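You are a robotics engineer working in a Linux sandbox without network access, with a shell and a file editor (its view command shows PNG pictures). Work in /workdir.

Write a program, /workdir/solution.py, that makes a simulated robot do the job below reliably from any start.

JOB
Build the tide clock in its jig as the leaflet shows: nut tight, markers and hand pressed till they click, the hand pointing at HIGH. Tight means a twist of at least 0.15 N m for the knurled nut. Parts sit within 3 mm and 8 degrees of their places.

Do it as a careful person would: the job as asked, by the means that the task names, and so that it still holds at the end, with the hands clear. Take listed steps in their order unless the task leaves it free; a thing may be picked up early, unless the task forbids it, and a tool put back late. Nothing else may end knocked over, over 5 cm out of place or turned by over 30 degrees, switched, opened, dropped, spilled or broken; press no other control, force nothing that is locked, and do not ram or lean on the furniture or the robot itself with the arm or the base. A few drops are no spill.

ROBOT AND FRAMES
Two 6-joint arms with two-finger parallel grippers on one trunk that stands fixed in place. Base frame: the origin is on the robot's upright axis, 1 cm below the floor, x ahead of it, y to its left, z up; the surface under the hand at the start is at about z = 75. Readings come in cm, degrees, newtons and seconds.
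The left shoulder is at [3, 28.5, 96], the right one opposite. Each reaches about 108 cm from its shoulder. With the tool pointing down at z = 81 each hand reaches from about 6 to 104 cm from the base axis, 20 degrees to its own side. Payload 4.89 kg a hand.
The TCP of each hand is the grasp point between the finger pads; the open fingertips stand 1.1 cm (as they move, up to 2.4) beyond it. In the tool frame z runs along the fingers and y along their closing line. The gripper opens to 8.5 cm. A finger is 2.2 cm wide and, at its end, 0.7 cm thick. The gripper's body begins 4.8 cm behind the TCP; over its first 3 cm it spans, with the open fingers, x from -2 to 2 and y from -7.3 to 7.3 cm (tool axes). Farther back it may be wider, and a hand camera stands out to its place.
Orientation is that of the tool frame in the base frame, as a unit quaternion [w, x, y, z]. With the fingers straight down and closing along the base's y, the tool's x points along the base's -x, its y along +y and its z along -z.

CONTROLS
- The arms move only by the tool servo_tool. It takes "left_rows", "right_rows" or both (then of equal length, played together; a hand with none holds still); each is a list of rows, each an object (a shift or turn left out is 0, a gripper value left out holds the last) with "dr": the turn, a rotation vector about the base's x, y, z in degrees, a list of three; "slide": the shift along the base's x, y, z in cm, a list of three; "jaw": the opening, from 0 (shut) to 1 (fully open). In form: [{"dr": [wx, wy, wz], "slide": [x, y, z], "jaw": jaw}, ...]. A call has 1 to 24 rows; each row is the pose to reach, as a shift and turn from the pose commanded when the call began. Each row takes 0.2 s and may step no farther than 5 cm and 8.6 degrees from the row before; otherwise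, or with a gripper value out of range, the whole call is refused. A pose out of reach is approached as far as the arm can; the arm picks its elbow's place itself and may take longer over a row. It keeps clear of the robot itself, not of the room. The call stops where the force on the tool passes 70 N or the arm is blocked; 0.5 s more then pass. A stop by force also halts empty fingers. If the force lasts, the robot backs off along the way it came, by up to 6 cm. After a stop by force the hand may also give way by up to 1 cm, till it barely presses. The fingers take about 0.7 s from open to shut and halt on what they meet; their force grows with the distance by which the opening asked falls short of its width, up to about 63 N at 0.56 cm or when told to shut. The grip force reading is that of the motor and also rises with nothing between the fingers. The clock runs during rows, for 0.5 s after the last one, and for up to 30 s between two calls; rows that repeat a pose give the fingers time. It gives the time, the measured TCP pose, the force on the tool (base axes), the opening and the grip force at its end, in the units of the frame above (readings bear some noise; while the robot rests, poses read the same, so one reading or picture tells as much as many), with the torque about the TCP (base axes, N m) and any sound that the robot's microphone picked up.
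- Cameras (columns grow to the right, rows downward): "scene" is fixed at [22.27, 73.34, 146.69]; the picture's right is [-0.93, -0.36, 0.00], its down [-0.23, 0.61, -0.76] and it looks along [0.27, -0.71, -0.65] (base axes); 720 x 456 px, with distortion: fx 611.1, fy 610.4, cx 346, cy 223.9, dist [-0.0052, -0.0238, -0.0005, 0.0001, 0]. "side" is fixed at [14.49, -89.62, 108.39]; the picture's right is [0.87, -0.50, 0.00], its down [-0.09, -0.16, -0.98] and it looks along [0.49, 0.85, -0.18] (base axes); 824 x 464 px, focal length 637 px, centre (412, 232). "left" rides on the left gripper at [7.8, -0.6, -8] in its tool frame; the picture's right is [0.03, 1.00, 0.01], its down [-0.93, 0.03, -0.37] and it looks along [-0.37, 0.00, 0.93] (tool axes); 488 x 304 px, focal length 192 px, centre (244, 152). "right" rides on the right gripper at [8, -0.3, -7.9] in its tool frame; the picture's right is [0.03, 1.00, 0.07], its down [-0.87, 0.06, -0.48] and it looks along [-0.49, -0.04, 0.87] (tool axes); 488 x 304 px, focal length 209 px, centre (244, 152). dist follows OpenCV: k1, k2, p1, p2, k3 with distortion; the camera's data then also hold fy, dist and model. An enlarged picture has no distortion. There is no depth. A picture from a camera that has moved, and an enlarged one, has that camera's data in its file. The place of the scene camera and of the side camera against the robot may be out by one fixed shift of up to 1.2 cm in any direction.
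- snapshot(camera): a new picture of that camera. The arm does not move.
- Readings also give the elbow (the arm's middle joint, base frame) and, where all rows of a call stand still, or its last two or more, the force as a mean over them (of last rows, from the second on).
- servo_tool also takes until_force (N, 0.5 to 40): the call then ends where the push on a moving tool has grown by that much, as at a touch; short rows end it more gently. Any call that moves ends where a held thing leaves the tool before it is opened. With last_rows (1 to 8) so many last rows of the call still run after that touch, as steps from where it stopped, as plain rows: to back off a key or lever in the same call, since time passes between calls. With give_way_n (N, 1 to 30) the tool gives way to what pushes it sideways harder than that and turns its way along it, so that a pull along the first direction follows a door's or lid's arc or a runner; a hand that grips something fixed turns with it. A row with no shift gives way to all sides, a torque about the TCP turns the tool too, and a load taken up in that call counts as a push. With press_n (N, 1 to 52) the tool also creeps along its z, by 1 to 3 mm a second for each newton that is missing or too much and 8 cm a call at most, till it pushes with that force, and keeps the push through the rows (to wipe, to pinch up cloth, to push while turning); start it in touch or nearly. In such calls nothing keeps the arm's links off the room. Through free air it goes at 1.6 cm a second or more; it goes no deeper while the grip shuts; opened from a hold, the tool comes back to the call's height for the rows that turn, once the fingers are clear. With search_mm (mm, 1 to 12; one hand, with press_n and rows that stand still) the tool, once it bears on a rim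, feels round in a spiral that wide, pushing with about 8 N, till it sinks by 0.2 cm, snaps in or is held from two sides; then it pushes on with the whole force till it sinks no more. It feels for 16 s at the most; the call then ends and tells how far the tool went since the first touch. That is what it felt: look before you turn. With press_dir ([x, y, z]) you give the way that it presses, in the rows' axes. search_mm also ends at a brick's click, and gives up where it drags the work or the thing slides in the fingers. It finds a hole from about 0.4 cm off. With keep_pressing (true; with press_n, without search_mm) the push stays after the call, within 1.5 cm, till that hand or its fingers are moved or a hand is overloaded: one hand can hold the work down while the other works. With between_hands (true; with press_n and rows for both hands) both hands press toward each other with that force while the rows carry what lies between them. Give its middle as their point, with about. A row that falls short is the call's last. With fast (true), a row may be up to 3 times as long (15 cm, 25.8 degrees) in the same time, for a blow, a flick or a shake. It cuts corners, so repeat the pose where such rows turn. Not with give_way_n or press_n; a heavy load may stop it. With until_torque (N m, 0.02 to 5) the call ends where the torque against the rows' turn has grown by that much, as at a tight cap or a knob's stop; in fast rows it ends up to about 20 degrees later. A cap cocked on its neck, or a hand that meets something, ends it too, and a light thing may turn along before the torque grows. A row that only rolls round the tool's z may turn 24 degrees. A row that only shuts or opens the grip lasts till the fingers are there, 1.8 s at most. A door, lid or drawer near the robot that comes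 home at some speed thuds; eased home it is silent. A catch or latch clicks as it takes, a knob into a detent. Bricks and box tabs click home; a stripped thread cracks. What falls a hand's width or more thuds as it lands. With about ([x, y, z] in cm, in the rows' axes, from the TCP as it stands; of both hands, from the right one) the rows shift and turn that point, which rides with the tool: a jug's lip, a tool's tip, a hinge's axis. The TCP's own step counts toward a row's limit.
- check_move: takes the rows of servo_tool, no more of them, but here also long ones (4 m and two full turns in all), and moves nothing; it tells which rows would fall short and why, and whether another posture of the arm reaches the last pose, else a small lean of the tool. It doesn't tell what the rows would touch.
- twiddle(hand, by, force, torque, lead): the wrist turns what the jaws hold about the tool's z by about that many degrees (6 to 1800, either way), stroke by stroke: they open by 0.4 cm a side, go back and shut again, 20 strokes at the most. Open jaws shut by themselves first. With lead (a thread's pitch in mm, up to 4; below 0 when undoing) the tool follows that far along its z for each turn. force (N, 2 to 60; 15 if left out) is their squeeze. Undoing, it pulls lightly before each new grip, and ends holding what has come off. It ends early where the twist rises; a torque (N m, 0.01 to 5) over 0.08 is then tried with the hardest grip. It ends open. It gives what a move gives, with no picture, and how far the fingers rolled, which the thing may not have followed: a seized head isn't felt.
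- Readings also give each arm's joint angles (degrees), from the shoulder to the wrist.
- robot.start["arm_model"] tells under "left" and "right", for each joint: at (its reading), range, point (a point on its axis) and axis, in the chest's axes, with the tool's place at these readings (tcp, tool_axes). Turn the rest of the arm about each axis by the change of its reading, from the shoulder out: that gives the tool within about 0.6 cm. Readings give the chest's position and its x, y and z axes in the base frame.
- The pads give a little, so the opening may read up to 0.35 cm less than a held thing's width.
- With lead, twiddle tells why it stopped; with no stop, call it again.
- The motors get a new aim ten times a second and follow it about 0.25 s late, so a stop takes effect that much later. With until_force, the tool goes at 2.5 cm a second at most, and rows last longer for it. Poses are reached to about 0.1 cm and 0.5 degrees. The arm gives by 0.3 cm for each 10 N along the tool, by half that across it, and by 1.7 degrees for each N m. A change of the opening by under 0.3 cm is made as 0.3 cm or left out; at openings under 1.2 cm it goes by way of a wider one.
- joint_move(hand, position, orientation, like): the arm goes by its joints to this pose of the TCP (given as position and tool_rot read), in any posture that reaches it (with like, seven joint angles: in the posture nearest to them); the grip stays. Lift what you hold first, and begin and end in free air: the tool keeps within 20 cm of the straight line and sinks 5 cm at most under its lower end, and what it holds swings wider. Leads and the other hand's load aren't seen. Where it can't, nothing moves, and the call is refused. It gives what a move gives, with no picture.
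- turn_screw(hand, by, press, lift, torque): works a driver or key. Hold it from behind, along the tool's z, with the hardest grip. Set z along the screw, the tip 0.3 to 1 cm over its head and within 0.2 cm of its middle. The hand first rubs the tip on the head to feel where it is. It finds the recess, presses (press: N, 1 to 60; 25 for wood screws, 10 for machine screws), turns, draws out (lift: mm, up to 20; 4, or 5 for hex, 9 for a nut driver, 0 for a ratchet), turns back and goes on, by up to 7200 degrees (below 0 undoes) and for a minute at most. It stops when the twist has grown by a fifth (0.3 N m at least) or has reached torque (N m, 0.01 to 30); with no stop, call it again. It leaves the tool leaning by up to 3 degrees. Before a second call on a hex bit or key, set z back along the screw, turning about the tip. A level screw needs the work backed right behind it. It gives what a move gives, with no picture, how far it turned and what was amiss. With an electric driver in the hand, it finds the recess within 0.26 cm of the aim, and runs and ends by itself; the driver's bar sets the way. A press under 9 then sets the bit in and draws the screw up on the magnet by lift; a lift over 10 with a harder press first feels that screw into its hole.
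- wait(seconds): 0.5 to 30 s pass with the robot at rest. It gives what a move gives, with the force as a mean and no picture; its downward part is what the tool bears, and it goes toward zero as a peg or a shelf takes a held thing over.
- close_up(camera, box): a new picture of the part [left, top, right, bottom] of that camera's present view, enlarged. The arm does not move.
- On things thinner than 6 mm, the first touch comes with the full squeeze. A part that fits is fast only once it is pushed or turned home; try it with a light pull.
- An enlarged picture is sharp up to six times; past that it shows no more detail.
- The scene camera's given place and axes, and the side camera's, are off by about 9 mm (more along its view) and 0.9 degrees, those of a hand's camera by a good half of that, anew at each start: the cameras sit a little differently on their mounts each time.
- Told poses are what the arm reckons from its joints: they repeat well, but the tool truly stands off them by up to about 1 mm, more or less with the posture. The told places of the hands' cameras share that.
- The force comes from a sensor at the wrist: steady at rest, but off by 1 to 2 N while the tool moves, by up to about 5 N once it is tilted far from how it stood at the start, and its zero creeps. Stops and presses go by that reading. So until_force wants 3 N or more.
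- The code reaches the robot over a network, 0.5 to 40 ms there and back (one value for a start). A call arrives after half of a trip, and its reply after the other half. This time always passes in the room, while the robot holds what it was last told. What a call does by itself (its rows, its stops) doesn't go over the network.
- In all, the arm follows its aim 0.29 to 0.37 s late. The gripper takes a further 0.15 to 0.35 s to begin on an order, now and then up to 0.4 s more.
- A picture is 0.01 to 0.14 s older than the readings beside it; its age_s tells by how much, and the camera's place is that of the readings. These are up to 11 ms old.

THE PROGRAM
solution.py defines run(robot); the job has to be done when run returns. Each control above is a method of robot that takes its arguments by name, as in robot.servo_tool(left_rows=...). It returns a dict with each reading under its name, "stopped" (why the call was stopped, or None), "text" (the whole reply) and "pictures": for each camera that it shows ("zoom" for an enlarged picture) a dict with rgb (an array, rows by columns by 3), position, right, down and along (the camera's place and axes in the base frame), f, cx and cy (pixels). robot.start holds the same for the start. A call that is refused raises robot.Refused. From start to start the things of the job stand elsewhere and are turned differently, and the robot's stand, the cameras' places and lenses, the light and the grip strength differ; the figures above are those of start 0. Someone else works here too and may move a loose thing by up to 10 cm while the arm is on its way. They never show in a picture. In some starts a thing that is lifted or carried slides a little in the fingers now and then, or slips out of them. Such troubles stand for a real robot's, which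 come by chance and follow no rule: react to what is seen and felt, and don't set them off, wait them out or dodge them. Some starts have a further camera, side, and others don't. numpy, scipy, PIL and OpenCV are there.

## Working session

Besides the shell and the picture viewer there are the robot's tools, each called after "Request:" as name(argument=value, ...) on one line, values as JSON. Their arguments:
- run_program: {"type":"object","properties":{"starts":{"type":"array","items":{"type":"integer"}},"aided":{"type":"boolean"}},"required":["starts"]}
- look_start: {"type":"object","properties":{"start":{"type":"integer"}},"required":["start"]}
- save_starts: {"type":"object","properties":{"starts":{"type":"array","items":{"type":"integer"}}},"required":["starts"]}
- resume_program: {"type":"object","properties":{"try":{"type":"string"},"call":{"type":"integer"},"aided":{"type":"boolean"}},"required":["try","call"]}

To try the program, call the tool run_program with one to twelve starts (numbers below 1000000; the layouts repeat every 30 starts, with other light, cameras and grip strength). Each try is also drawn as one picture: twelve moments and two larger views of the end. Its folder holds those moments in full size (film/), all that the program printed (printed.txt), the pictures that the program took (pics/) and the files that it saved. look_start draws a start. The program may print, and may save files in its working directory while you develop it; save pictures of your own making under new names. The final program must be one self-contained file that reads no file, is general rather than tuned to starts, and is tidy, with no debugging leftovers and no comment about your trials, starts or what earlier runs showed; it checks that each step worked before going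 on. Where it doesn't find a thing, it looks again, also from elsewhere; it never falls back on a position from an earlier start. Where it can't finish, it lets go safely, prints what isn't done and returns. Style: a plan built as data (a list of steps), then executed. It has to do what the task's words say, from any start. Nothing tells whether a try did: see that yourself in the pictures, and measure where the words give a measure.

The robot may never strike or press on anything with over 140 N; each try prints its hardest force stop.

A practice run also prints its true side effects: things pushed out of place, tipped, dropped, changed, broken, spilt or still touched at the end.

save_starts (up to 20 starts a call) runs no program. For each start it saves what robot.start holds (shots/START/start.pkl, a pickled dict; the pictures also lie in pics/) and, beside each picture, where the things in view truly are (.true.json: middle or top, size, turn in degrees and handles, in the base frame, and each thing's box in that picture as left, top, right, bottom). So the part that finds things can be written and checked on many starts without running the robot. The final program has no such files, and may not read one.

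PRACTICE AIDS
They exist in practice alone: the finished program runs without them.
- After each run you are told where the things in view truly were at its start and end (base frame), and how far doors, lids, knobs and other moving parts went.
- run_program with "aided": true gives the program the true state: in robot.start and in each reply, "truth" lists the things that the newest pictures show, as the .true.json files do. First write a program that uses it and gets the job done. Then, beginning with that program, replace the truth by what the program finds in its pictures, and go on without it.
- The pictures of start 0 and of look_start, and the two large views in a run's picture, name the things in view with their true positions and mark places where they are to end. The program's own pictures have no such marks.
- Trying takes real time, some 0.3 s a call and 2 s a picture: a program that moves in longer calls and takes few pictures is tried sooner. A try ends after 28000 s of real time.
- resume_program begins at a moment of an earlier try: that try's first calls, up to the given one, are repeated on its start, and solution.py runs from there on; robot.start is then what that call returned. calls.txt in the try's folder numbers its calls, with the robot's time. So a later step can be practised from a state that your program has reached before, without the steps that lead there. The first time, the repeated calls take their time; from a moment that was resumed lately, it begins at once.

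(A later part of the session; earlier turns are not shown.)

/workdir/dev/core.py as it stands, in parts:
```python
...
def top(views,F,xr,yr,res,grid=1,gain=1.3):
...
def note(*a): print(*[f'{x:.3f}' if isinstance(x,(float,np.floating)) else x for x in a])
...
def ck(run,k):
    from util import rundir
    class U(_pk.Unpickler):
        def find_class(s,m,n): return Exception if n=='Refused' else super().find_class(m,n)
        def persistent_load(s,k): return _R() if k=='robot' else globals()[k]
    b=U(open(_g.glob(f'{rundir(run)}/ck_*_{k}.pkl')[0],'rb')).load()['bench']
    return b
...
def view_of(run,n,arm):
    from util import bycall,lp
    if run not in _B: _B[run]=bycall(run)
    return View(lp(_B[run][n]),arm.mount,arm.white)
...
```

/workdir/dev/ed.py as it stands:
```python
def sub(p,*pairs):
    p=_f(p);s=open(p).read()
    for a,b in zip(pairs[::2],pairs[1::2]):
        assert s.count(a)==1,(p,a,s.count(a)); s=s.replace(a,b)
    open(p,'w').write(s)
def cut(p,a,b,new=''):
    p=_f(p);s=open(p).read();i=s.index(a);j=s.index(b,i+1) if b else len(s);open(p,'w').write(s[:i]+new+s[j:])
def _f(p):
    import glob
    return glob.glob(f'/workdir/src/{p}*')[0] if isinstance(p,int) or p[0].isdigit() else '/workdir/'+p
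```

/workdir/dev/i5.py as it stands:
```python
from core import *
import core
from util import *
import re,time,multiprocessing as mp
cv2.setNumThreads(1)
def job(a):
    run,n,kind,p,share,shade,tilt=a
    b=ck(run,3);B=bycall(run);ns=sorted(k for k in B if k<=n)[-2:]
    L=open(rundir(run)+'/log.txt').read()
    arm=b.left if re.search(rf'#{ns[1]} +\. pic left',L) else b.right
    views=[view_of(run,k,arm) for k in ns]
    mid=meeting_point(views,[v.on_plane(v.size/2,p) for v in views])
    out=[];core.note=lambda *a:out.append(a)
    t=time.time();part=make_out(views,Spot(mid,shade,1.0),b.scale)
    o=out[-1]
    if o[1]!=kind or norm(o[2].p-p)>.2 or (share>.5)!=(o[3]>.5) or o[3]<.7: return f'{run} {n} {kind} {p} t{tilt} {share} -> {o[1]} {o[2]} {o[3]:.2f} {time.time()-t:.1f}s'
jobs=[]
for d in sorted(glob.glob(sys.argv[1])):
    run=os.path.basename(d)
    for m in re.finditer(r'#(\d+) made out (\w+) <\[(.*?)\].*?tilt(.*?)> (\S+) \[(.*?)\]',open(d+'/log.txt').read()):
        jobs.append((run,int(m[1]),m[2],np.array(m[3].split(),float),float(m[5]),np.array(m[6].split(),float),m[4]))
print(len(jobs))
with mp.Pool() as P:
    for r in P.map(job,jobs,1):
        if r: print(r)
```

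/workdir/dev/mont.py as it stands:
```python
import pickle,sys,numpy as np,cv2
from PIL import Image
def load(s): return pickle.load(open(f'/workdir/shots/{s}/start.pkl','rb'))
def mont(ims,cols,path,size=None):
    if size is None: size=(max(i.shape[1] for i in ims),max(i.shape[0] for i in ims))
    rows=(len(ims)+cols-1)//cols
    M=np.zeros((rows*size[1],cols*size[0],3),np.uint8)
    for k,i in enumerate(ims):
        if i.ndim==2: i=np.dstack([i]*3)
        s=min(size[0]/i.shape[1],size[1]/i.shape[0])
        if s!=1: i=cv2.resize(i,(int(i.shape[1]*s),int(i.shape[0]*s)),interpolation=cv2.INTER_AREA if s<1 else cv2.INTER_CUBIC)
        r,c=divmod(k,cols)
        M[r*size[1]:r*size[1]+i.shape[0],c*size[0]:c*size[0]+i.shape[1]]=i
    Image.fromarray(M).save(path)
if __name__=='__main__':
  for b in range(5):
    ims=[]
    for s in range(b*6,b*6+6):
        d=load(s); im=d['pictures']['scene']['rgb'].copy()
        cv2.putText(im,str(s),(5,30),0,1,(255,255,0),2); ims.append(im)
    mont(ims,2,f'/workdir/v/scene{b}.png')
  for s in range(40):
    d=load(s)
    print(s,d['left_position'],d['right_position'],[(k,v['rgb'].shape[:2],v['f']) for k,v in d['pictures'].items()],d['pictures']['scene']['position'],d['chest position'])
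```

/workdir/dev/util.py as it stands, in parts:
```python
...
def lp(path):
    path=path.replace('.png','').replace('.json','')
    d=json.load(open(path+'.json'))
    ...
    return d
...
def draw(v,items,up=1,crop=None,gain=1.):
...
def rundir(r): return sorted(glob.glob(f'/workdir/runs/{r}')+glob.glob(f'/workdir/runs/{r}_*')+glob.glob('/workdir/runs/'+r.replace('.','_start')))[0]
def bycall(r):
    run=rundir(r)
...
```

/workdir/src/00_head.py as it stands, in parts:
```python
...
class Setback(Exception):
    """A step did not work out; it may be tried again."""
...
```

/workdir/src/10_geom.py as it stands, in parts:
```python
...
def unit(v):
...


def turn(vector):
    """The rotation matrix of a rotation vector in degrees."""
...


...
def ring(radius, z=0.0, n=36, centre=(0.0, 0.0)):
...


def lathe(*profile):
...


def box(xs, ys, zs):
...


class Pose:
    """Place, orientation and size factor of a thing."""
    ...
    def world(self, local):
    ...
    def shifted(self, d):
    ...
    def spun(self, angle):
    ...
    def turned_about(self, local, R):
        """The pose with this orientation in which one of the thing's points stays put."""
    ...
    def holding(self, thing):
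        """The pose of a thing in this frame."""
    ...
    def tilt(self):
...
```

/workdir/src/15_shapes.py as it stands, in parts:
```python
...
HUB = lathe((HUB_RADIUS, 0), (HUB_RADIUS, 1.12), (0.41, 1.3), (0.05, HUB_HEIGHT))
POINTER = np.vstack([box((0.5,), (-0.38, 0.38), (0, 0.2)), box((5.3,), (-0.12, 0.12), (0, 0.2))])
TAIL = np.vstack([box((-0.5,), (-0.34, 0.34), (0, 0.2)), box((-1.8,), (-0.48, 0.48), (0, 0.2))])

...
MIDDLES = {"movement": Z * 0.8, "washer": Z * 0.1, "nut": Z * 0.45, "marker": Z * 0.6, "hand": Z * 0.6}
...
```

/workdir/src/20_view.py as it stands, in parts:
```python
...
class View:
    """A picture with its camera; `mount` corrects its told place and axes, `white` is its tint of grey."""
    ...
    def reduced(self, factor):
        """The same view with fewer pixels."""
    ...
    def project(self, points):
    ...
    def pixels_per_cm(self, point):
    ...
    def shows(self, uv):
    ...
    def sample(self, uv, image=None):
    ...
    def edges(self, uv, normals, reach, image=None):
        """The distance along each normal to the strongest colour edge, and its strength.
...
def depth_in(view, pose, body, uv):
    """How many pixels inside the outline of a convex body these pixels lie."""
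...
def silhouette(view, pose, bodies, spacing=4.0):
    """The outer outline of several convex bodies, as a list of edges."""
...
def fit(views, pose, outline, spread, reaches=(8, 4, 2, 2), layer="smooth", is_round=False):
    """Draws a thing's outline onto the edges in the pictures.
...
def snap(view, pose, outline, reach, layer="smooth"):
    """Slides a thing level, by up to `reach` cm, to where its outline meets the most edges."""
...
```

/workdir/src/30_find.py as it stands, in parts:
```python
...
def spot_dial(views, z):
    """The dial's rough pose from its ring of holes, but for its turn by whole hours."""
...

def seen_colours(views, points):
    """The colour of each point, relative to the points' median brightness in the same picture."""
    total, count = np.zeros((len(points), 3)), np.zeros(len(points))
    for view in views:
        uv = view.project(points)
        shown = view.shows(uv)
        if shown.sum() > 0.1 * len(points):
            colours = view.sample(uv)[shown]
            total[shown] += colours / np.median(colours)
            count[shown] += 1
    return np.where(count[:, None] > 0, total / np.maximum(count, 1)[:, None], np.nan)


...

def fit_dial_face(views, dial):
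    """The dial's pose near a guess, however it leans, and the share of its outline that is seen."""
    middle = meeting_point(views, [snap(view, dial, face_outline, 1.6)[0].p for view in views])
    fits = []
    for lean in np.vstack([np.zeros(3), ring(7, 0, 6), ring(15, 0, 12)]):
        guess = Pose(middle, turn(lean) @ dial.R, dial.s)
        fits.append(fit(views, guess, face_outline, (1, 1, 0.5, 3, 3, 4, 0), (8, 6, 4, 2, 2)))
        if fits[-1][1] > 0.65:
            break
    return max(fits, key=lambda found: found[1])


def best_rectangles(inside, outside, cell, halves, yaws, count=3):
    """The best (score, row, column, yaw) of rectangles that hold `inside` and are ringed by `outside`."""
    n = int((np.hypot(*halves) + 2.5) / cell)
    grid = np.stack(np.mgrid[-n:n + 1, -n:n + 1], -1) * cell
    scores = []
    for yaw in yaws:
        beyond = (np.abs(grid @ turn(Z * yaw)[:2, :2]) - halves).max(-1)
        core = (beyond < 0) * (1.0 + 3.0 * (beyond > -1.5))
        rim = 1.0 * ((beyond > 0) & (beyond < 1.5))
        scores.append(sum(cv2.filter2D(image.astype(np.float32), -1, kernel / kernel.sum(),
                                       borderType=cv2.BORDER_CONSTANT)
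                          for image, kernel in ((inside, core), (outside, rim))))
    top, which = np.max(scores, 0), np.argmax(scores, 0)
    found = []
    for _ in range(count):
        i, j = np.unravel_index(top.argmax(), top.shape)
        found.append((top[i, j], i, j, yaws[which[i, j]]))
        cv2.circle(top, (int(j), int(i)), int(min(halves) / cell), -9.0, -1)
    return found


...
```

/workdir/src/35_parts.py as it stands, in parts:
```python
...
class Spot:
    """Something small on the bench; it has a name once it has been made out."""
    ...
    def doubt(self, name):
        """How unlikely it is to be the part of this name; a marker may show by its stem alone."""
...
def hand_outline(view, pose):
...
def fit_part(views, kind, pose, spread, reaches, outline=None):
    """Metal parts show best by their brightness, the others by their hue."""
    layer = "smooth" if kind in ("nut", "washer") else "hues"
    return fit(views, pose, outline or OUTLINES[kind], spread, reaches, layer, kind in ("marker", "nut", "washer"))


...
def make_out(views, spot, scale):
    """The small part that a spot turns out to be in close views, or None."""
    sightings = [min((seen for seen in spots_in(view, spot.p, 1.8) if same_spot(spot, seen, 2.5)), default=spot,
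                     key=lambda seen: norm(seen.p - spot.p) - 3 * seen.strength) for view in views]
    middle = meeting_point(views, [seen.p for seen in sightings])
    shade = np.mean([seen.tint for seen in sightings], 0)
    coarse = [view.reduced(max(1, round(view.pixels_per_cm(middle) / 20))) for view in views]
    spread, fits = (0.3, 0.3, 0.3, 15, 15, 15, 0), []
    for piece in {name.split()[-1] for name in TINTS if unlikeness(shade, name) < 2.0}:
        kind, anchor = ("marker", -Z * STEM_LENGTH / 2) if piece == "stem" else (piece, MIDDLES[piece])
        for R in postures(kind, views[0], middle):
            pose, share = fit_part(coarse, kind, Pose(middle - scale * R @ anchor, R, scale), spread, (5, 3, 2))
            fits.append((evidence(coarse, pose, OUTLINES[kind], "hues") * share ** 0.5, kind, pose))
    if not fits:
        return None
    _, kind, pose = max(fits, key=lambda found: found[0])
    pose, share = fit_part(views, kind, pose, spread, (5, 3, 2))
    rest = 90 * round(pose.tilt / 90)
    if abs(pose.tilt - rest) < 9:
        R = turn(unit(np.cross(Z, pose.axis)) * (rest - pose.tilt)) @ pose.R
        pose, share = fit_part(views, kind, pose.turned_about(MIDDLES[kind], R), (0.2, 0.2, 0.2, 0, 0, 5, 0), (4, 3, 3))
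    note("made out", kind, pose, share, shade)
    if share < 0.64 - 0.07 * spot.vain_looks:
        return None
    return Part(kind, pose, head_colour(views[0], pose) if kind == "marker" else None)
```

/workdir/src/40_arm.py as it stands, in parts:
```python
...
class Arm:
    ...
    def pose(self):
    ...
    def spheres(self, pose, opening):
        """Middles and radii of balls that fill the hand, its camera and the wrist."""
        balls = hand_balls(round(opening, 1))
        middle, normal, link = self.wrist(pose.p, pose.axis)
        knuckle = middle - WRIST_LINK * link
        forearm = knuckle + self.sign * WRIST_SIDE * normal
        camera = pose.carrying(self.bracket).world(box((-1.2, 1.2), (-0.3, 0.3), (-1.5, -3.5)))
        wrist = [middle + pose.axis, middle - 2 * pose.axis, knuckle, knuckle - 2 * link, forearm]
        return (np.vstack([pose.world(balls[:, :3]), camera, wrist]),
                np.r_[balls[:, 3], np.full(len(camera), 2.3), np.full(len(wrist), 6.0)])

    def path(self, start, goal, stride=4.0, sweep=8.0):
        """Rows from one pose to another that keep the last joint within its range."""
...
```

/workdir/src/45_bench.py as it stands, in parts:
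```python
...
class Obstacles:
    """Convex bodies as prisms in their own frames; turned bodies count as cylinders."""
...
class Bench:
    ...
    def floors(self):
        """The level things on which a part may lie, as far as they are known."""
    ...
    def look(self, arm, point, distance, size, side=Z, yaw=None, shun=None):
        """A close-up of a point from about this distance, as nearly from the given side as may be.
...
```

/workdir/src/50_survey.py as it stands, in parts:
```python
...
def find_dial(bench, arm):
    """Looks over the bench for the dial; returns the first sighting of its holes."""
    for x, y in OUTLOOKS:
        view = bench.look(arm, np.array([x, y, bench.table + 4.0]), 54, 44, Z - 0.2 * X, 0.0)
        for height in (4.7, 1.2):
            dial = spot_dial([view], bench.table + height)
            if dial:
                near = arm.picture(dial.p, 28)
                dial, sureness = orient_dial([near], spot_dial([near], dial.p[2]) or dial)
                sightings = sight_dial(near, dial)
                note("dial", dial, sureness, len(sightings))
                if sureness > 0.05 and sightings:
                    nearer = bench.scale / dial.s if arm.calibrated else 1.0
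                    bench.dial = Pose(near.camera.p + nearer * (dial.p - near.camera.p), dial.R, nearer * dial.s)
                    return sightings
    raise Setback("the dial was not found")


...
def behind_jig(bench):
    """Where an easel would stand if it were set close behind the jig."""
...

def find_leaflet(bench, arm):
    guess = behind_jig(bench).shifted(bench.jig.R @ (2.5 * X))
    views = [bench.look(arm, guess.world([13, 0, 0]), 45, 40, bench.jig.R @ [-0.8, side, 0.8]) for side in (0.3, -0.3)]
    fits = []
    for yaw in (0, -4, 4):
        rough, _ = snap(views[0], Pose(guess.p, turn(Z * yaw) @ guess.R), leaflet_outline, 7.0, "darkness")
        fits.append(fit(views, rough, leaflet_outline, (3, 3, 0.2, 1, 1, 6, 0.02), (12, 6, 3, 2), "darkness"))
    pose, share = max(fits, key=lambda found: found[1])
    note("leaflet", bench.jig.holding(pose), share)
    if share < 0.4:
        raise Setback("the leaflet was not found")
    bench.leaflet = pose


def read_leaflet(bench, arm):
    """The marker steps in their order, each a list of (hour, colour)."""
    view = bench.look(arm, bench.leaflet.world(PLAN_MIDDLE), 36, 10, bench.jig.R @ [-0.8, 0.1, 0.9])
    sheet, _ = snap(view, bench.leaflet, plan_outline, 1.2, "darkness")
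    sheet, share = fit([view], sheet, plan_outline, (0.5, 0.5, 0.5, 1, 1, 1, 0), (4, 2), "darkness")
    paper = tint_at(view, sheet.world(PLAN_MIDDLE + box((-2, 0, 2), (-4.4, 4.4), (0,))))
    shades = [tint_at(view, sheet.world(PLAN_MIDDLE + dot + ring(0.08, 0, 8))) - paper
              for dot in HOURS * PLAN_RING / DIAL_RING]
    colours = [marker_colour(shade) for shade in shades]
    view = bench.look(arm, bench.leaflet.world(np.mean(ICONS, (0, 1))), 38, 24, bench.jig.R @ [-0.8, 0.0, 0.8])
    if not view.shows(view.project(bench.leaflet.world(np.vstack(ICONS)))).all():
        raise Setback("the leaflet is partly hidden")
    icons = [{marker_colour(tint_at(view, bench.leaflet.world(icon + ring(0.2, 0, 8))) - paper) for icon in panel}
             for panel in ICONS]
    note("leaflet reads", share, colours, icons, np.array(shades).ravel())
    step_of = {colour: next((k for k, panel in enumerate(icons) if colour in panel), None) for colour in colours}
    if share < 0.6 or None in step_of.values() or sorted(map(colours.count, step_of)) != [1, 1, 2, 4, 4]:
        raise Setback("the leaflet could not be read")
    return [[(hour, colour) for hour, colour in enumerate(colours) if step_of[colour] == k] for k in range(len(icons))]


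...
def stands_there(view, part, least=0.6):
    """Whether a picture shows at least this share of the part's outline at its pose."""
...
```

View /workdir/v/m.png

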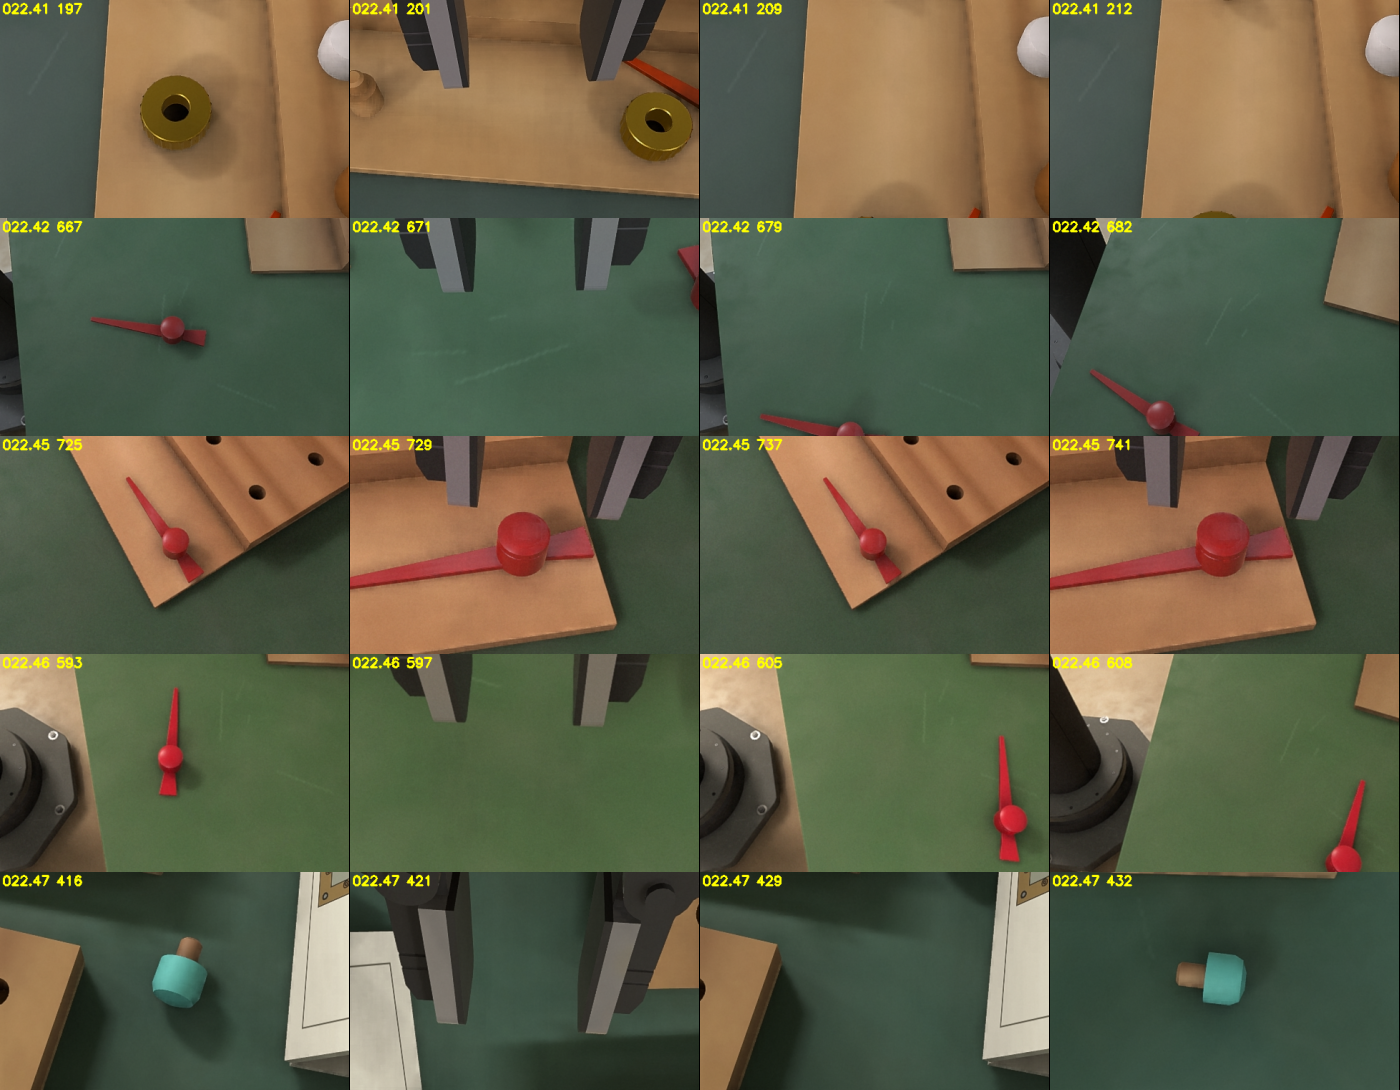

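```bash
cd /workdir/dev && cat > i7.py <<'E'
from core import *
from util import *
import core,re
run='022.45';b=ck(run,17);L=open(rundir(run)+'/log.txt').read()
print([l for l in L.split('\n') if l.startswith(('#725','#728','#729'))])
arm=b.right
views=[view_of(run,k,arm) for k in(722,725)]
sp=min(b.spots,key=lambda s:s.doubt('hand'))
part=make_out(views,sp,b.scale)
v=view_of(run,729,arm);print(v.pixels_per_cm(part.pose.p))
for f in(1,2,3): stands_there(v.reduced(f),part)
print(fit_part(views+[v.reduced(2)],'hand',part.pose,(.3,.3,.3,15,15,15,.05),(5,3,3)))
mont([draw(v,[(part.pose,hand_outline(v,part.pose))],2)],1,'../v/m.png',size=(976,608))
E
python i7.py
```

```text
['#725   . pic right', '#725 made out hand <[ 40.99 -36.68  74.01] yaw96.5 tilt9.6> 0.844 [1.13 0.02]', '#728   . t1171.0   R[ 40.9  -36.58  79.78] F[-0.6  0.6  0.3] T[-0.08 -0.1   0.01] w2.56 g0.0 ', '#728 take hand <[ 40.99 -36.68  74.01] yaw96.5 tilt9.6> right <[ 40.94 -36.56  76.79] yaw171.5 tilt180.0> 24.378 2.568 True', '#729   . pic right', '#729 stands hand [ 0.03 -0.01  0.  ] 0.391', "#729 SETBACK press the hand on, pointing at HIGH Setback('the hand is no longer where it was') fit_hand bring fetch take"]
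made out hand <[ 40.99 -36.68  74.01] yaw96.5 tilt9.6> 0.844 [1.128 0.017]
46.938628902960154
stands hand [ 0.028 -0.011  0.   ] 0.391
stands hand [ 0.06  -0.039  0.   ] 0.304
stands hand [ 0.097 -0.066  0.   ] 0.451
(<[ 40.93 -36.55  74.11] yaw98.3 tilt1.5>, np.float64(0.8973684210526316))
```

View /workdir/v/m.png

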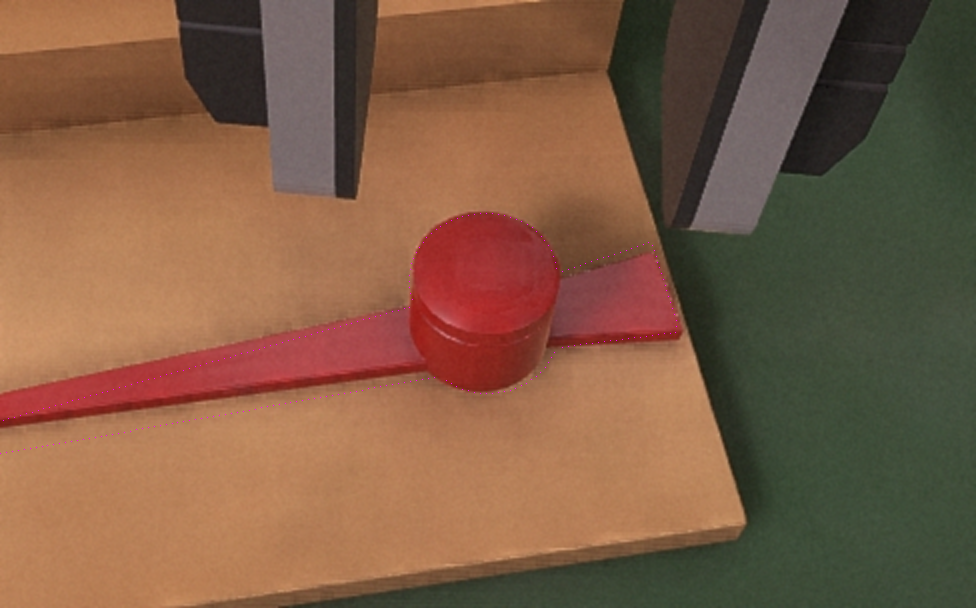

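```bash
cd /workdir/dev && python - <<'E'
from ed import *
cut(35,'    rest = 90 * round','    note("made out"','''    lean = pose.tilt - 90 * round(pose.tilt / 90)
    level = pose.turned_about(MIDDLES[kind], turn(unit(np.cross(pose.axis, Z)) * lean) @ pose.R)
    level, level_share = fit_part(views, kind, level, (0.2, 0.2, 0.2, 0, 0, 5, 0), (6, 4, 3, 2))
    if abs(lean) < 20 and level_share > share - (0.15 if abs(lean) < 9 else 0.06):
        pose, share = level, level_share
''')
cut(30,'def seen_colours','def fit_dial_face','''def ink(views, dial, points):
    """How far each point, from 0 to 1, differs in brightness from the dial's face."""
    total, count = np.full(len(points), 0.005), np.full(len(points), 0.01)
    for view in views:
        uv, face = view.project(points), view.project(dial.world(ring(5.8, 0, 90)))
        red, blank = (np.log(view.sample(pixels)[:, 0] + 1) for pixels in (uv, face))
        total += view.shows(uv) * np.clip(np.abs(red - np.median(blank)) / 0.4, 0, 1)
        count += view.shows(uv)
    return total / count


def orient_dial(views, dial):
    """Turns the dial by whole hours till its corners and the bars printed beside HIGH agree."""
    across = np.r_[np.linspace(5.9, 8.0, 8), -np.linspace(5.9, 8.0, 8)]
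    bars, blank = box((7.2, 8.1), across, (0,)), box((6.3, -6.3, -7.2, -8.1), across, (0,))
    trials = [dial.spun(30 * k) for k in range(12)]
    scores = [ink(views, dial, trial.world(bars)).mean() - 2 * ink(views, dial, trial.world(blank)).mean()
              for trial in trials]
    return trials[np.argmax(scores)], max(scores) - sorted(scores)[-2]


''')
cut(50,'def find_leaflet','def read_leaflet','''def find_leaflet(bench, arm):
    guess = behind_jig(bench).shifted(bench.jig.R @ (2.5 * X))
    views = [bench.look(arm, guess.world([13, 0, 0]), 45, 44, bench.jig.R @ [-0.8, side, 0.8]) for side in (0.3, -0.3)]
    pose, share = fit_leaflet(views, guess)
    note("leaflet", bench.jig.holding(pose), share)
    if share < 0.6:
        raise Setback("the leaflet was not found")
    bench.leaflet = pose


''')
sub(30,'def best_rectangles','''def fit_leaflet(views, guess):
    """The leaflet's pose somewhere beside a guess, and the share of its outline that is seen."""
    fits = []
    for yaw, aside in itertools.product((0, -5, 5, -12, 12), (0, -8, 8, -16, 16)):
        rough = Pose(guess.world(aside * Y), turn(Z * yaw) @ guess.R)
        rough, _ = snap(views[int(aside > 0)], rough, leaflet_outline, 7.0, "darkness")
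        fits.append(fit(views, rough, leaflet_outline, (3, 3, 0.2, 1, 1, 6, 0.02), (12, 6, 3, 2), "darkness"))
        if fits[-1][1] > 0.9:
            break
    return max(fits, key=lambda found: found[1])


def best_rectangles''')
E
cat > i8.py <<'E'
from core import *
from util import *
import re
for d in sorted(glob.glob('../runs/02[12]*')):
    run=os.path.basename(d);L=open(d+'/log.txt').read();B=bycall(run);o=run
    m=re.search(r'#(\d+) dial <\[(.*?)\]',L);n=int(m[1]);v=View(lp(B[n]));z=float(m[2].split()[2])
    dl=spot_dial([v],z)
    if dl: p,s=orient_dial([v],dl);o+=f' {p.yaw:.0f} {s:.2f}'
    c=re.search(r'calibrated left \d \[(.*?)\] <.*?yaw(\S+)',L)
    if c:
        mount=np.array(c[1].split(),float);o+=' true '+c[2]
        j=re.search(r'#\d+ jig <\[(.*?)\] yaw(\S+)',L);jig=Pose(np.array(j[1].split(),float),turn(Z*float(j[2])))
        n=int(re.search(r'#(\d+) leaflet <',L)[1]);views=[View(lp(B[k]),mount) for k in sorted(k for k in B if k<=n)[-2:]]
        class b: pass
        b.jig=jig;p,s=fit_leaflet(views,behind_jig(b).shifted(jig.R@(2.5*X)));o+=f' {jig.holding(p)} {s:.2f}'
    print(o)
E
python i8.py; OMP_NUM_THREADS=1 OPENBLAS_NUM_THREADS=1 python i5.py '../runs/022*'; grep -h "made out hand" ../runs/022*/log.txt | cut -c20-100; python i7.py | grep -v '^\['
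```

```text
021_start37 8 0.96 true 8.5 <[16.24 -0.09 -1.22] axis179.9 tilt59.7> 0.99
021_start38 0 0.91 true 0.6 <[13.49  0.57 -1.21] axis-177.5 tilt59.5> 0.97
021_start39 110 0.88 true 110.8 <[14.18 -6.11 -1.29] axis-178.5 tilt59.6> 0.97
021_start40 -82 0.94 true -81.8 <[16.26 -0.06 -1.34] axis180.0 tilt59.7> 0.95
021_start41 -82 0.95 true -81.8 <[16.22  0.   -1.26] axis-179.9 tilt59.6> 0.99
021_start61 104 1.00 true 104.8 <[16.32  0.01 -1.38] axis-179.9 tilt59.6> 0.99
021_start65 4 0.77 true 3.9 <[15.44 -0.2  -1.26] axis-179.6 tilt59.6> 0.99
021_start66 178 0.98 true 177.8 <[16.28 -0.16 -1.42] axis179.9 tilt59.6> 0.98
022_start41 -82 0.95 true -81.8 <[16.24  0.   -1.3 ] axis-179.8 tilt59.6> 1.00
022_start42 82 0.99 true 81.9 <[16.3  -0.07 -1.23] axis-180.0 tilt59.7> 0.96
022_start43 15 0.85
022_start44 158 0.99 true 158.0 <[15.23 10.16 -1.31] axis-179.2 tilt59.7> 0.99
022_start45 7 0.91 true 7.4 <[16.18 -0.06 -1.22] axis179.9 tilt59.7> 1.00
022_start46 28 0.89 true 28.0 <[14.53 -4.63 -1.18] axis178.8 tilt59.7> 0.98
022_start47 -136 1.00 true -135.4 <[14.66  4.79 -1.15] axis179.9 tilt59.7> 1.00
022_start48 -98 1.01 true -98.0 <[14.69 -0.02 -1.17] axis178.1 tilt59.6> 0.99
022_start49 -85 0.91 true -85.3 <[16.29 -0.47 -1.29] axis-180.0 tilt59.6> 0.96
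022_start50 -5 0.93 true -4.3 <[16.26 -0.08 -1.33] axis180.0 tilt59.6> 1.00
108
022_start41 209 hand [46.52 -8.2  75.64] t45.6 0.03 -> hand <[46.71 -8.21 75.68] axis-134.3 tilt42.4> 0.03 0.4s
022_start41 215 hand [46.06 -8.56 75.45] t0.0 0.044 -> hand <[45.99 -8.55 76.65] yaw-35.2 tilt180.0> 0.00 0.5s
022_start41 642 hand [ 47.32 -16.13  75.31] t0.0 0.521 -> hand <[ 47.32 -16.13  75.29] yaw64.7 tilt0.0> 0.57 1.3s
022_start41 657 hand [ 47.32 -16.14  75.37] t0.0 0.546 -> hand <[ 47.31 -16.14  75.37] yaw64.6 tilt0.0> 0.60 1.3s
022_start41 678 nut [63.53 24.82 77.24] t90.0 0.321 -> nut <[63.53 24.82 77.23] axis177.2 tilt90.0> 0.41 1.3s
022_start41 690 hand [65.14  7.29 76.94] t107.4 0.344 -> hand <[64.93  7.15 76.91] axis95.6 tilt90.0> 0.37 1.3s
022_start41 696 nut [ 45.19 -17.36  75.34] t90.0 0.287 -> nut <[ 45.18 -17.36  75.33] axis-86.2 tilt90.0> 0.31 1.3s
022_start41 705 nut [62.82 58.63 76.3 ] t90.0 0.127 -> nut <[62.81 58.6  76.25] axis-173.7 tilt90.0> 0.12 1.2s
022_start41 712 hand [ 47.33 -16.15  75.21] t0.0 0.512 -> hand <[ 47.33 -16.17  75.2 ] yaw64.7 tilt0.0> 0.58 1.3s
022_start42 679 nut [ 37.5  -28.88  75.15] t90.0 0.153 -> nut <[ 37.51 -28.98  75.2 ] axis165.8 tilt86.4> 0.50 0.5s
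022_start42 685 nut [ 37.21 -28.81  74.85] t90.0 0.09 -> nut <[ 37.61 -29.15  75.06] axis171.3 tilt78.1> 0.34 0.5s
022_start45 657 marker [ 52.93 -18.16  74.91] t149.3 0.648 -> marker <[ 52.93 -18.16  74.91] axis87.0 tilt149.3> 0.64 0.5s
022_start45 737 hand [ 40.99 -36.71  74.01] t10.7 0.867 -> hand <[ 41.05 -36.6   73.6 ] yaw98.7 tilt0.0> 0.86 1.7s
022_start46 605 hand [ 45.32 -25.7   74.39] t0.0 0.0 -> marker <[ 45.35 -25.7   74.49] yaw0.0 tilt0.0> 0.00 0.4s
022_start46 611 hand [ 45.32 -25.7   74.39] t0.0 0.0 -> marker <[ 45.36 -25.72  74.45] yaw0.0 tilt0.0> 0.00 0.4s
022_start47 322 hand [ 49.13 -16.27  73.64] t9.6 0.886 -> hand <[ 49.12 -16.18  73.44] yaw120.9 tilt0.0> 0.84 1.2s
022_start47 429 marker [67.21 -2.04 73.71] t0.0 0.0 -> marker <[67.18 -2.05 73.77] yaw0.0 tilt0.0> 0.00 0.1s
022_start47 517 marker [67.21 -2.04 73.71] t0.0 0.0 -> marker <[67.19 -2.04 73.73] yaw0.0 tilt0.0> 0.00 0.1s
022_start47 733 hand [ 49.17 -16.27  73.58] t9.8 0.841 -> hand <[ 49.15 -16.17  73.39] yaw120.8 tilt0.0> 0.80 1.3s
<[46.52 -8.2  75.64] axis-131 tilt45.6> 0.030 [ 0.3 -1. ]
<[46.06 -8.56 75.45] yaw-39.5 tilt0.0> 0.044 [ 0.3 -1. ]
<[ 47.32 -16.13  75.31] yaw64.8 tilt0.0> 0.521 [ 1.1  -1.15]
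<[ 47.32 -16.14  75.37] yaw64.7 tilt0.0> 0.546 [ 1.1  -1.24]
<[65.14  7.29 76.94] axis96 tilt107.4> 0.344 [ 0.17 -0.28]
<[ 47.33 -16.15  75.21] yaw64.7 tilt0.0> 0.512 [ 1.12 -1.22]
<[ 37.29 -29.27  74.21] yaw159.7 tilt0.0> 0.916 [0.9  0.04]
<[ 35.15 -34.61  74.25] yaw158.4 tilt0.0> 0.924 [0.88 0.04]
<[ 40.99 -36.68  74.01] yaw96.5 tilt9.6> 0.844 [1.13 0.02]
<[ 40.99 -36.71  74.01] yaw96.3 tilt10.7> 0.867 [1.08 0.02]
<[ 41.03 -36.61  73.68] yaw98.7 tilt0.0> 0.800 [1.09 0.02]
<[ 45.32 -25.7   74.15] yaw78.1 tilt0.0> 0.876 [1.45 0.35]
<[ 45.32 -25.7   74.39] yaw-176.0 tilt0.0> 0.000 [ 1.25 -0.08]
<[ 45.32 -25.7   74.39] yaw-178.0 tilt0.0> 0.000 [ 1.25 -0.08]
<[ 51.86 -29.84  74.18] yaw76.4 tilt0.0> 0.850 [1.43 0.34]
<[ 49.13 -16.27  73.64] yaw118.9 tilt9.6> 0.886 [ 1.18 -0.03]
<[ 49.17 -16.27  73.58] yaw118.8 tilt9.8> 0.841 [ 1.22 -0.  ]
<[ 52.82 -12.16  73.59] yaw-167.8 tilt0.0> 0.853 [1.11 0.07]
<[ 50.85 -34.94  74.58] yaw-68.2 tilt0.0> 0.870 [ 0.99 -0.21]
<[ 41.88 -30.71  73.65] yaw16.4 tilt0.0> 0.748 [1.27 0.32]
made out hand <[ 40.99 -36.68  74.01] yaw96.5 tilt9.6> 0.844 [1.128 0.017]
46.938628902960154
stands hand [ 0.028 -0.011  0.   ] 0.391
stands hand [ 0.06  -0.039  0.   ] 0.304
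stands hand [ 0.097 -0.066  0.   ] 0.451
(<[ 40.93 -36.55  74.11] yaw98.3 tilt1.5>, np.float64(0.8973684210526316))
```

```bash
cd /workdir/dev && cat > i9.py <<'E'
from core import *
from util import *
import core,re
ims=[]
for run,n,p,sh in (('022.41',642,[47.32,-16.13,75.9],[1.1,-1.15]),('022.45',725,[41,-36.6,74.3],[1.1,0]),('022.47',733,[49.15,-16.2,74],[1.2,0])):
    b=ck(run,17);L=open(rundir(run)+'/log.txt').read();B=bycall(run);ns=sorted(k for k in B if k<=n)[-2:]
    arm=b.left if re.search(rf'#{ns[1]} +\. pic left',L) else b.right
    views=[view_of(run,k,arm) for k in ns];out=[];core.note=lambda *a:(out.append(a),print(*a))
    make_out(views,Spot(np.array(p),np.array(sh),1),b.scale);P=out[0][2]
    print(arm.side,'floor',Obstacles(b.floors()).top(P.p+Z),b.scale)
    lv=P.turned_about(MIDDLES['hand'],turn(Z*P.yaw))
    q,s=fit_part(views,'hand',lv,(.2,.2,.2,0,0,5,0),(6,4,3,2));print(q,s)
    q2,s=fit_part(views,'hand',lv,(.2,.2,.2,0,0,5,.05),(6,4,3,2));print(q2,s,q2.s/q.s)
    print(fit(views,lv,hand_outline,(.2,.2,.2,0,0,5,0),(6,4,3,2)))
    for v in views:
        im=draw(v,[(q,hand_outline(v,q))],2,(q.world([1.7,0,.3]),8.4));ims.append(im)
mont(ims,3,'../v/m.png',size=(430,430))
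E
python i9.py
```

```text
made out hand <[ 47.32 -16.13  75.29] yaw64.7 tilt0.0> 0.5823754789272031 [ 1.131 -1.227]
left floor 75.36269050594076 1.0176461859575194
<[ 47.32 -16.14  75.28] yaw64.7 tilt0.0> 0.5862068965517241
<[ 47.28 -16.24  75.37] yaw65.0 tilt0.0> 0.8148148148148148 0.923878907824613
(<[ 47.3  -16.15  75.38] yaw65.0 tilt0.0>, np.float64(0.8625954198473282))
made out hand <[ 40.99 -36.68  74.01] yaw96.6 tilt9.6> 0.8404669260700389 [1.132 0.021]
right floor 74.05192853307842 1.0487250745395522
<[ 41.05 -36.59  73.66] yaw98.7 tilt0.0> 0.7538461538461538
<[ 40.93 -36.5   74.13] yaw98.7 tilt0.0> 0.9203187250996016 0.9463793267786097
(<[ 41.02 -36.58  73.75] yaw98.6 tilt0.0>, np.float64(0.8533834586466166))
made out hand <[ 49.15 -16.17  73.39] yaw120.9 tilt0.0> 0.8025210084033614 [ 1.189 -0.01 ]
right floor 73.82784303883115 0.9429710774535033
<[ 49.15 -16.17  73.38] yaw120.9 tilt0.0> 0.7983193277310925
<[ 49.18 -16.2   73.36] yaw120.9 tilt0.0> 0.8628318584070797 0.9691865611358884
(<[ 49.14 -16.16  73.4 ] yaw120.8 tilt0.0>, np.float64(0.8865546218487395))
```

View /workdir/v/m.png

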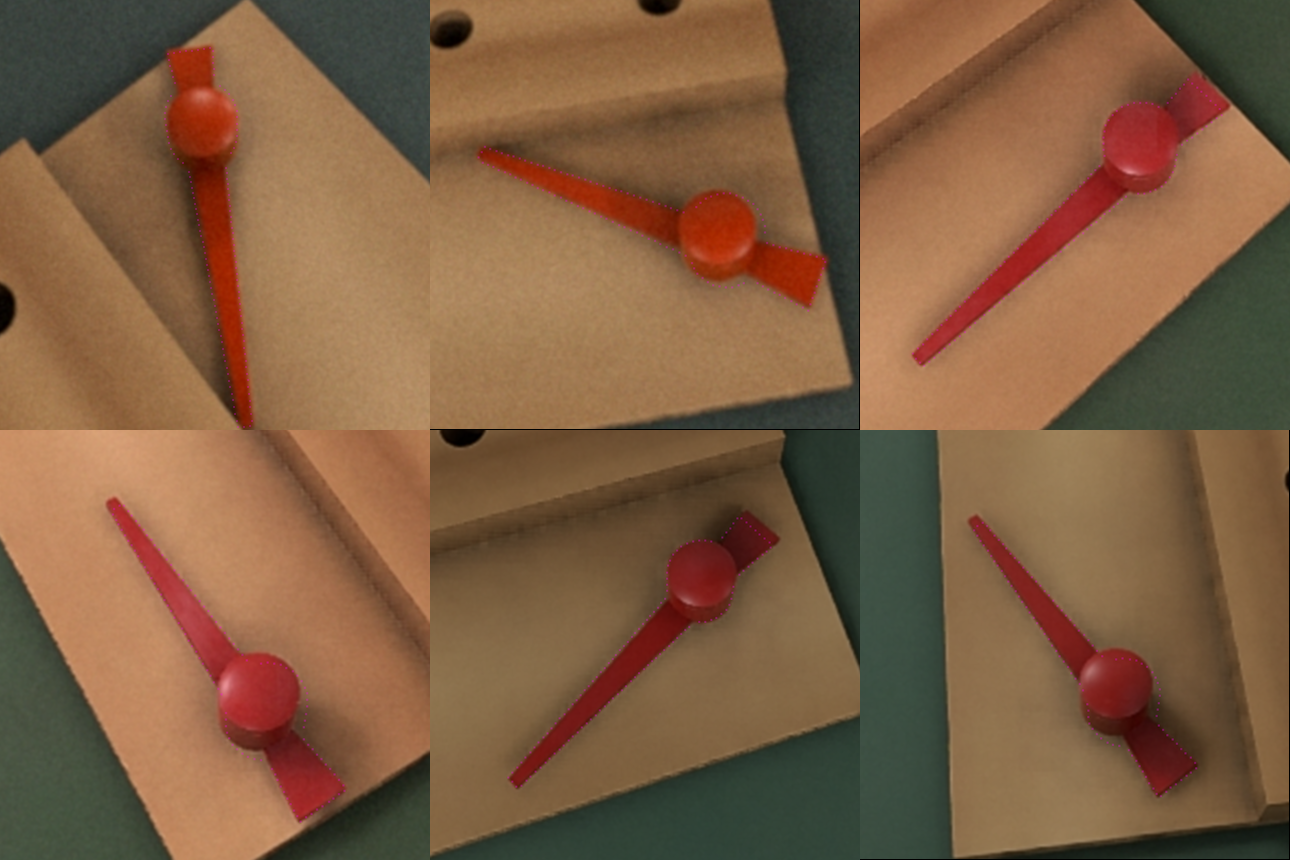

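```bash
cd /workdir/dev && cat > i10.py <<'E'
from core import *
from util import *
import core,re
S=[]
for d in sorted(glob.glob('../runs/02*')):
    run=os.path.basename(d);L=open(d+'/log.txt').read()
    ms=list(re.finditer(r'#(\d+) made out hand <\[(.*?)\] yaw(\S+) tilt(\S+)> (\S+)',L))
    if not ms or 'DONE' not in L: continue
    m=ms[-1];b=ck(run,17);B=bycall(run);n=int(m[1]);ns=sorted(k for k in B if k<=n)[-2:]+[min(k for k in B if k>n)]
    views=[view_of(run,k,b.left if re.search(rf'#{k} +\. pic left',L) else b.right) for k in ns]
    p=np.array(m[2].split(),float);fl=Obstacles(b.floors()).top(p+Z);p[2]=fl
    q,s=fit(views,Pose(p,turn(Z*float(m[3])),b.scale),hand_outline,(.2,.2,.2,0,0,5,0),(8,6,4,3,2))
    S.append([run,views,q,fl])
def model(a):
    r,h1,r2,h2,h3,w0,l,w1,t,w2,l2,w3=a
    return [lathe((r,0),(r,h1),(r2,h2),(.05,h3)),np.vstack([box((.5,),(-w0,w0),(0,t)),box((l,),(-w1,w1),(0,t))]),np.vstack([box((-.5,),(-w2,w2),(0,t)),box((-l2,),(-w3,w3),(0,t))])]
a=np.array([.7,1.12,.41,1.3,1.37,.38,5.3,.12,.2,.34,1.8,.48]);a0=a.copy()
for it in range(4):
    M=model(a);ol=lambda v,p:silhouette(v,p,M,3.);obs=[]
    for s in S:
        s[2],sh=fit(s[1],s[2],ol,(.2,.2,.2,0,0,5,0),(4,3))
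        for v in s[1]:
            for k,(loc,nm) in enumerate(ol(v,s[2])):
                uv=v.project(s[2].world(loc));ok=v.shows(uv)
                if not ok.any(): continue
                off,st=v.edges(uv[ok],nm[ok],4);obs.append((v,s[2],k,(uv[ok]+off[:,None]*nm[ok])[st>8]))
    def res(x):
        M=model(x);return np.r_[np.concatenate([depth_in(v,p,M[k],uv) for v,p,k,uv in obs if len(uv)]),(x-a0)*10]
    a=least_squares(res,a,loss='soft_l1',diff_step=1e-2,max_nfev=6).x;print(a,np.median(np.abs(res(a))))
M=model(a)
for run,views,q,fl in S:
    o=f'{run} z3 {q.p[2]-fl:5.2f}'
    for ol in (hand_outline,lambda v,p:silhouette(v,p,M,3.)):
      for layer in('hues','smooth'):
        p,s=fit(views[:2],q,ol,(.2,.2,.2,0,0,5,0),(6,4,3,2),layer);p2,s2=fit(views[:2],q,ol,(.3,.3,.3,15,15,15,0),(5,3,2),layer);o+=f' | {p.p[2]-fl:5.2f} {s:.2f} {p2.tilt:2.0f}'
    print(o)
E
python i10.py
```

```text
[0.693 1.125 0.41  1.3   1.37  0.348 5.357 0.103 0.202 0.298 1.816 0.477] 0.3499986834565605
[0.693 1.117 0.41  1.3   1.37  0.346 5.339 0.104 0.197 0.297 1.84  0.479] 0.2857598257521232
[0.693 1.112 0.41  1.3   1.37  0.346 5.316 0.106 0.193 0.298 1.893 0.484] 0.2739054994451351
[0.692 1.112 0.41  1.3   1.37  0.346 5.247 0.109 0.189 0.297 1.955 0.491] 0.26838051266537377
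020_start32 z3  0.05 |  0.03 0.86  5 |  0.06 0.86  4 |  0.06 0.98  2 |  0.08 0.99  1
020_start33 z3  0.06 |  0.12 0.92  1 |  0.10 0.89  1 |  0.12 0.96  1 |  0.14 0.99  0
020_start34 z3 -0.01 |  0.01 0.91  1 |  0.01 0.93  1 |  0.02 0.98  1 |  0.04 1.00  0
021_start37 z3 -0.01 | -0.16 0.80  2 | -0.12 0.68  1 | -0.07 0.95  1 | -0.03 0.98  1
021_start38 z3  0.19 |  0.06 0.91  1 |  0.08 0.93  1 |  0.10 0.98  1 |  0.10 0.99  1
021_start39 z3  0.03 |  0.03 0.89  1 |  0.03 0.78  1 |  0.05 0.97  1 |  0.07 0.99  0
021_start40 z3 -0.13 | -0.21 0.90  1 | -0.21 0.93  1 | -0.16 0.96  2 | -0.17 0.98  1
021_start61 z3 -0.01 | -0.31 0.75  2 | -0.22 0.89  2 | -0.09 0.97  2 | -0.08 0.97  1
021_start65 z3  0.49 |  0.45 0.91  1 |  0.42 0.90  1 |  0.44 0.98  1 |  0.44 0.98  0
021_start66 z3  0.04 |  0.01 0.91  1 | -0.00 0.91  1 |  0.02 1.00  1 |  0.03 1.00  0
022_start41 z3 -0.04 | -0.16 0.58  8 | -0.07 0.87  5 | -0.12 0.81  6 | -0.04 1.00  2
022_start42 z3 -0.02 | -0.06 0.92  0 | -0.05 0.88  1 | -0.05 1.00  0 | -0.04 0.99  0
022_start45 z3  0.01 | -0.41 0.77  9 | -0.32 0.86  7 | -0.01 0.97  2 |  0.03 0.98  2
022_start46 z3  0.01 | -0.10 0.87  1 | -0.06 0.88  1 | -0.03 0.93  1 | -0.00 0.96  1
022_start47 z3  0.05 | -0.39 0.81 10 | -0.37 0.88  8 | -0.06 0.98  3 | -0.02 1.00  2
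022_start48 z3  0.24 | -0.00 0.87  4 | -0.00 0.90  5 |  0.12 0.61  5 |  0.02 0.92  4
022_start49 z3  0.06 |  0.20 0.90  2 |  0.24 0.89  1 |  0.15 0.94  1 |  0.17 0.98  1
022_start50 z3  0.04 |  0.02 0.72  2 |  0.01 0.75  1 |  0.02 0.97  2 |  0.05 1.00  1
```

```bash
cd /workdir/dev && python - <<'E'
from ed import *
sub(15,'(-0.38, 0.38)','(-0.35, 0.35)','box((5.3,), (-0.12, 0.12)','box((5.33,), (-0.105, 0.105)','(-0.34, 0.34)','(-0.3, 0.3)','box((-1.8,)','box((-1.83,)')
sub(35,'''    """Metal parts show best by their brightness, the others by their hue."""
    layer = "smooth" if kind in ("nut", "washer") else "hues"''','''    """Flat parts show best as they are; those with deep shadows show best by their hue."""
    layer = "hues" if kind in ("marker", "movement") else "smooth"''')
sub(50,'if sureness > 0.05 and sightings','if sureness > 0.25 and sightings')
E
OMP_NUM_THREADS=1 OPENBLAS_NUM_THREADS=1 python i5.py '../runs/02*' | grep -v " 0\.[0-3][0-9]* ->.* 0\.[0-3][0-9] "; grep -E "calibrated|jig <|made out|rack" ../runs/021_start65/log.txt | cut -c1-150
```

```text
240
021_start38 665 hand [ 33.65 -25.24  72.97] t14.4 0.481 -> marker <[ 33.56 -25.31  73.69] axis-93.1 tilt90.0> 0.36 1.2s
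021_start41 658 nut [ 63.31 -30.61  76.35] t90.0 0.469 -> nut <[ 63.11 -30.55  76.76] axis69.9 tilt90.0> 0.61 1.3s
021_start41 670 marker [ 56.53 -37.07  75.33] t99.3 0.5 -> marker <[ 56.52 -37.03  75.35] axis-58.9 tilt90.0> 0.47 1.2s
021_start41 676 hand [ 52.52 -36.99  77.36] t112.2 0.599 -> hand <[ 52.35 -36.88  77.11] axis33.5 tilt115.9> 0.53 1.2s
021_start41 691 hand [ 51.84 -37.07  77.33] t115.1 0.614 -> hand <[ 51.67 -36.99  77.06] axis33.7 tilt116.6> 0.57 1.2s
021_start41 705 hand [ 51.68 -37.51  77.16] t112.6 0.46 -> marker <[ 52.76 -37.33  77.76] axis-27.9 tilt52.0> 0.58 1.2s
021_start41 738 hand [ 51.65 -37.54  77.28] t113.3 0.62 -> marker <[ 52.75 -37.36  77.54] axis-31.7 tilt56.2> 0.58 1.2s
022_start41 678 nut [63.53 24.82 77.24] t90.0 0.321 -> nut <[63.53 24.82 77.23] axis177.2 tilt90.0> 0.41 1.2s
022_start41 690 hand [65.14  7.29 76.94] t107.4 0.344 -> hand <[64.91  7.17 76.87] axis95.6 tilt90.0> 0.41 1.2s
022_start42 679 nut [ 37.5  -28.88  75.15] t90.0 0.153 -> nut <[ 37.51 -28.98  75.2 ] axis165.8 tilt86.4> 0.50 0.5s
022_start45 657 marker [ 52.93 -18.16  74.91] t149.3 0.648 -> marker <[ 52.93 -18.16  74.91] axis87.0 tilt149.3> 0.64 0.5s
022_start45 737 hand [ 40.99 -36.71  74.01] t10.7 0.867 -> hand <[ 40.95 -36.5   74.  ] yaw98.6 tilt0.0> 0.91 1.3s
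022_start45 749 hand [ 41.03 -36.61  73.68] t0.0 0.8 -> hand <[ 40.93 -36.52  74.03] yaw98.6 tilt0.0> 0.91 1.2s
#29 calibrated left 5 [-0.15 -0.46  0.15  0.04 -0.6  -0.18] <[49.58 14.73 80.32] yaw3.9 tilt0.2> 0.016 0.497 [-0.01 -0.06]
#35 jig <[46.86 -7.92 75.98] yaw-3.2 tilt0.0> 0.964
#143 calibrated right 5 [ 0.12 -0.41 -1.16 -0.44  0.05  0.12] <[46.82 -7.88 78.88] yaw-2.7 tilt0.1> 0.019 0.437 [ 0.03 -0.09]
#152 rack <[ 47.55 -32.    76.31] yaw-6.2 tilt0.0> 0.990 -0.149
#190 made out nut <[ 30.49 -21.5   74.82] yaw5.5 tilt0.0> 0.899 [ 0.19 -0.79]
#393 made out marker <[ 60.89 -38.02  75.59] axis-157 tilt90.0> 0.969 [-0.55  0.01]
#432 made out marker <[ 58.53 -17.14  75.6 ] axis58 tilt90.0> 0.962 [-0.55 -0.  ]
#450 made out marker <[ 26.95 -21.99  75.65] axis-45 tilt90.0> 1.000 [-0.57  0.03]
#505 made out marker <[ 50.91 -46.09  75.66] axis8 tilt90.0> 0.960 [-0.7  -0.58]
#536 made out marker <[ 45.44 -21.62  75.65] axis-7 tilt90.0> 0.892 [-0.69 -0.58]
#554 made out marker <[29.03 -4.91 75.64] axis60 tilt90.0> 0.849 [-0.68 -0.58]
#586 made out marker <[ 61.36 -34.11  75.65] axis126 tilt90.0> 0.947 [-0.65 -0.55]
#603 made out marker <[34.99 20.84 75.65] axis90 tilt90.0> 0.932 [-0.67 -0.56]
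#634 made out hand <[ 33.51 -39.64  75.23] yaw40.9 tilt0.0> 0.905 [ 0.92 -0.3 ]
```

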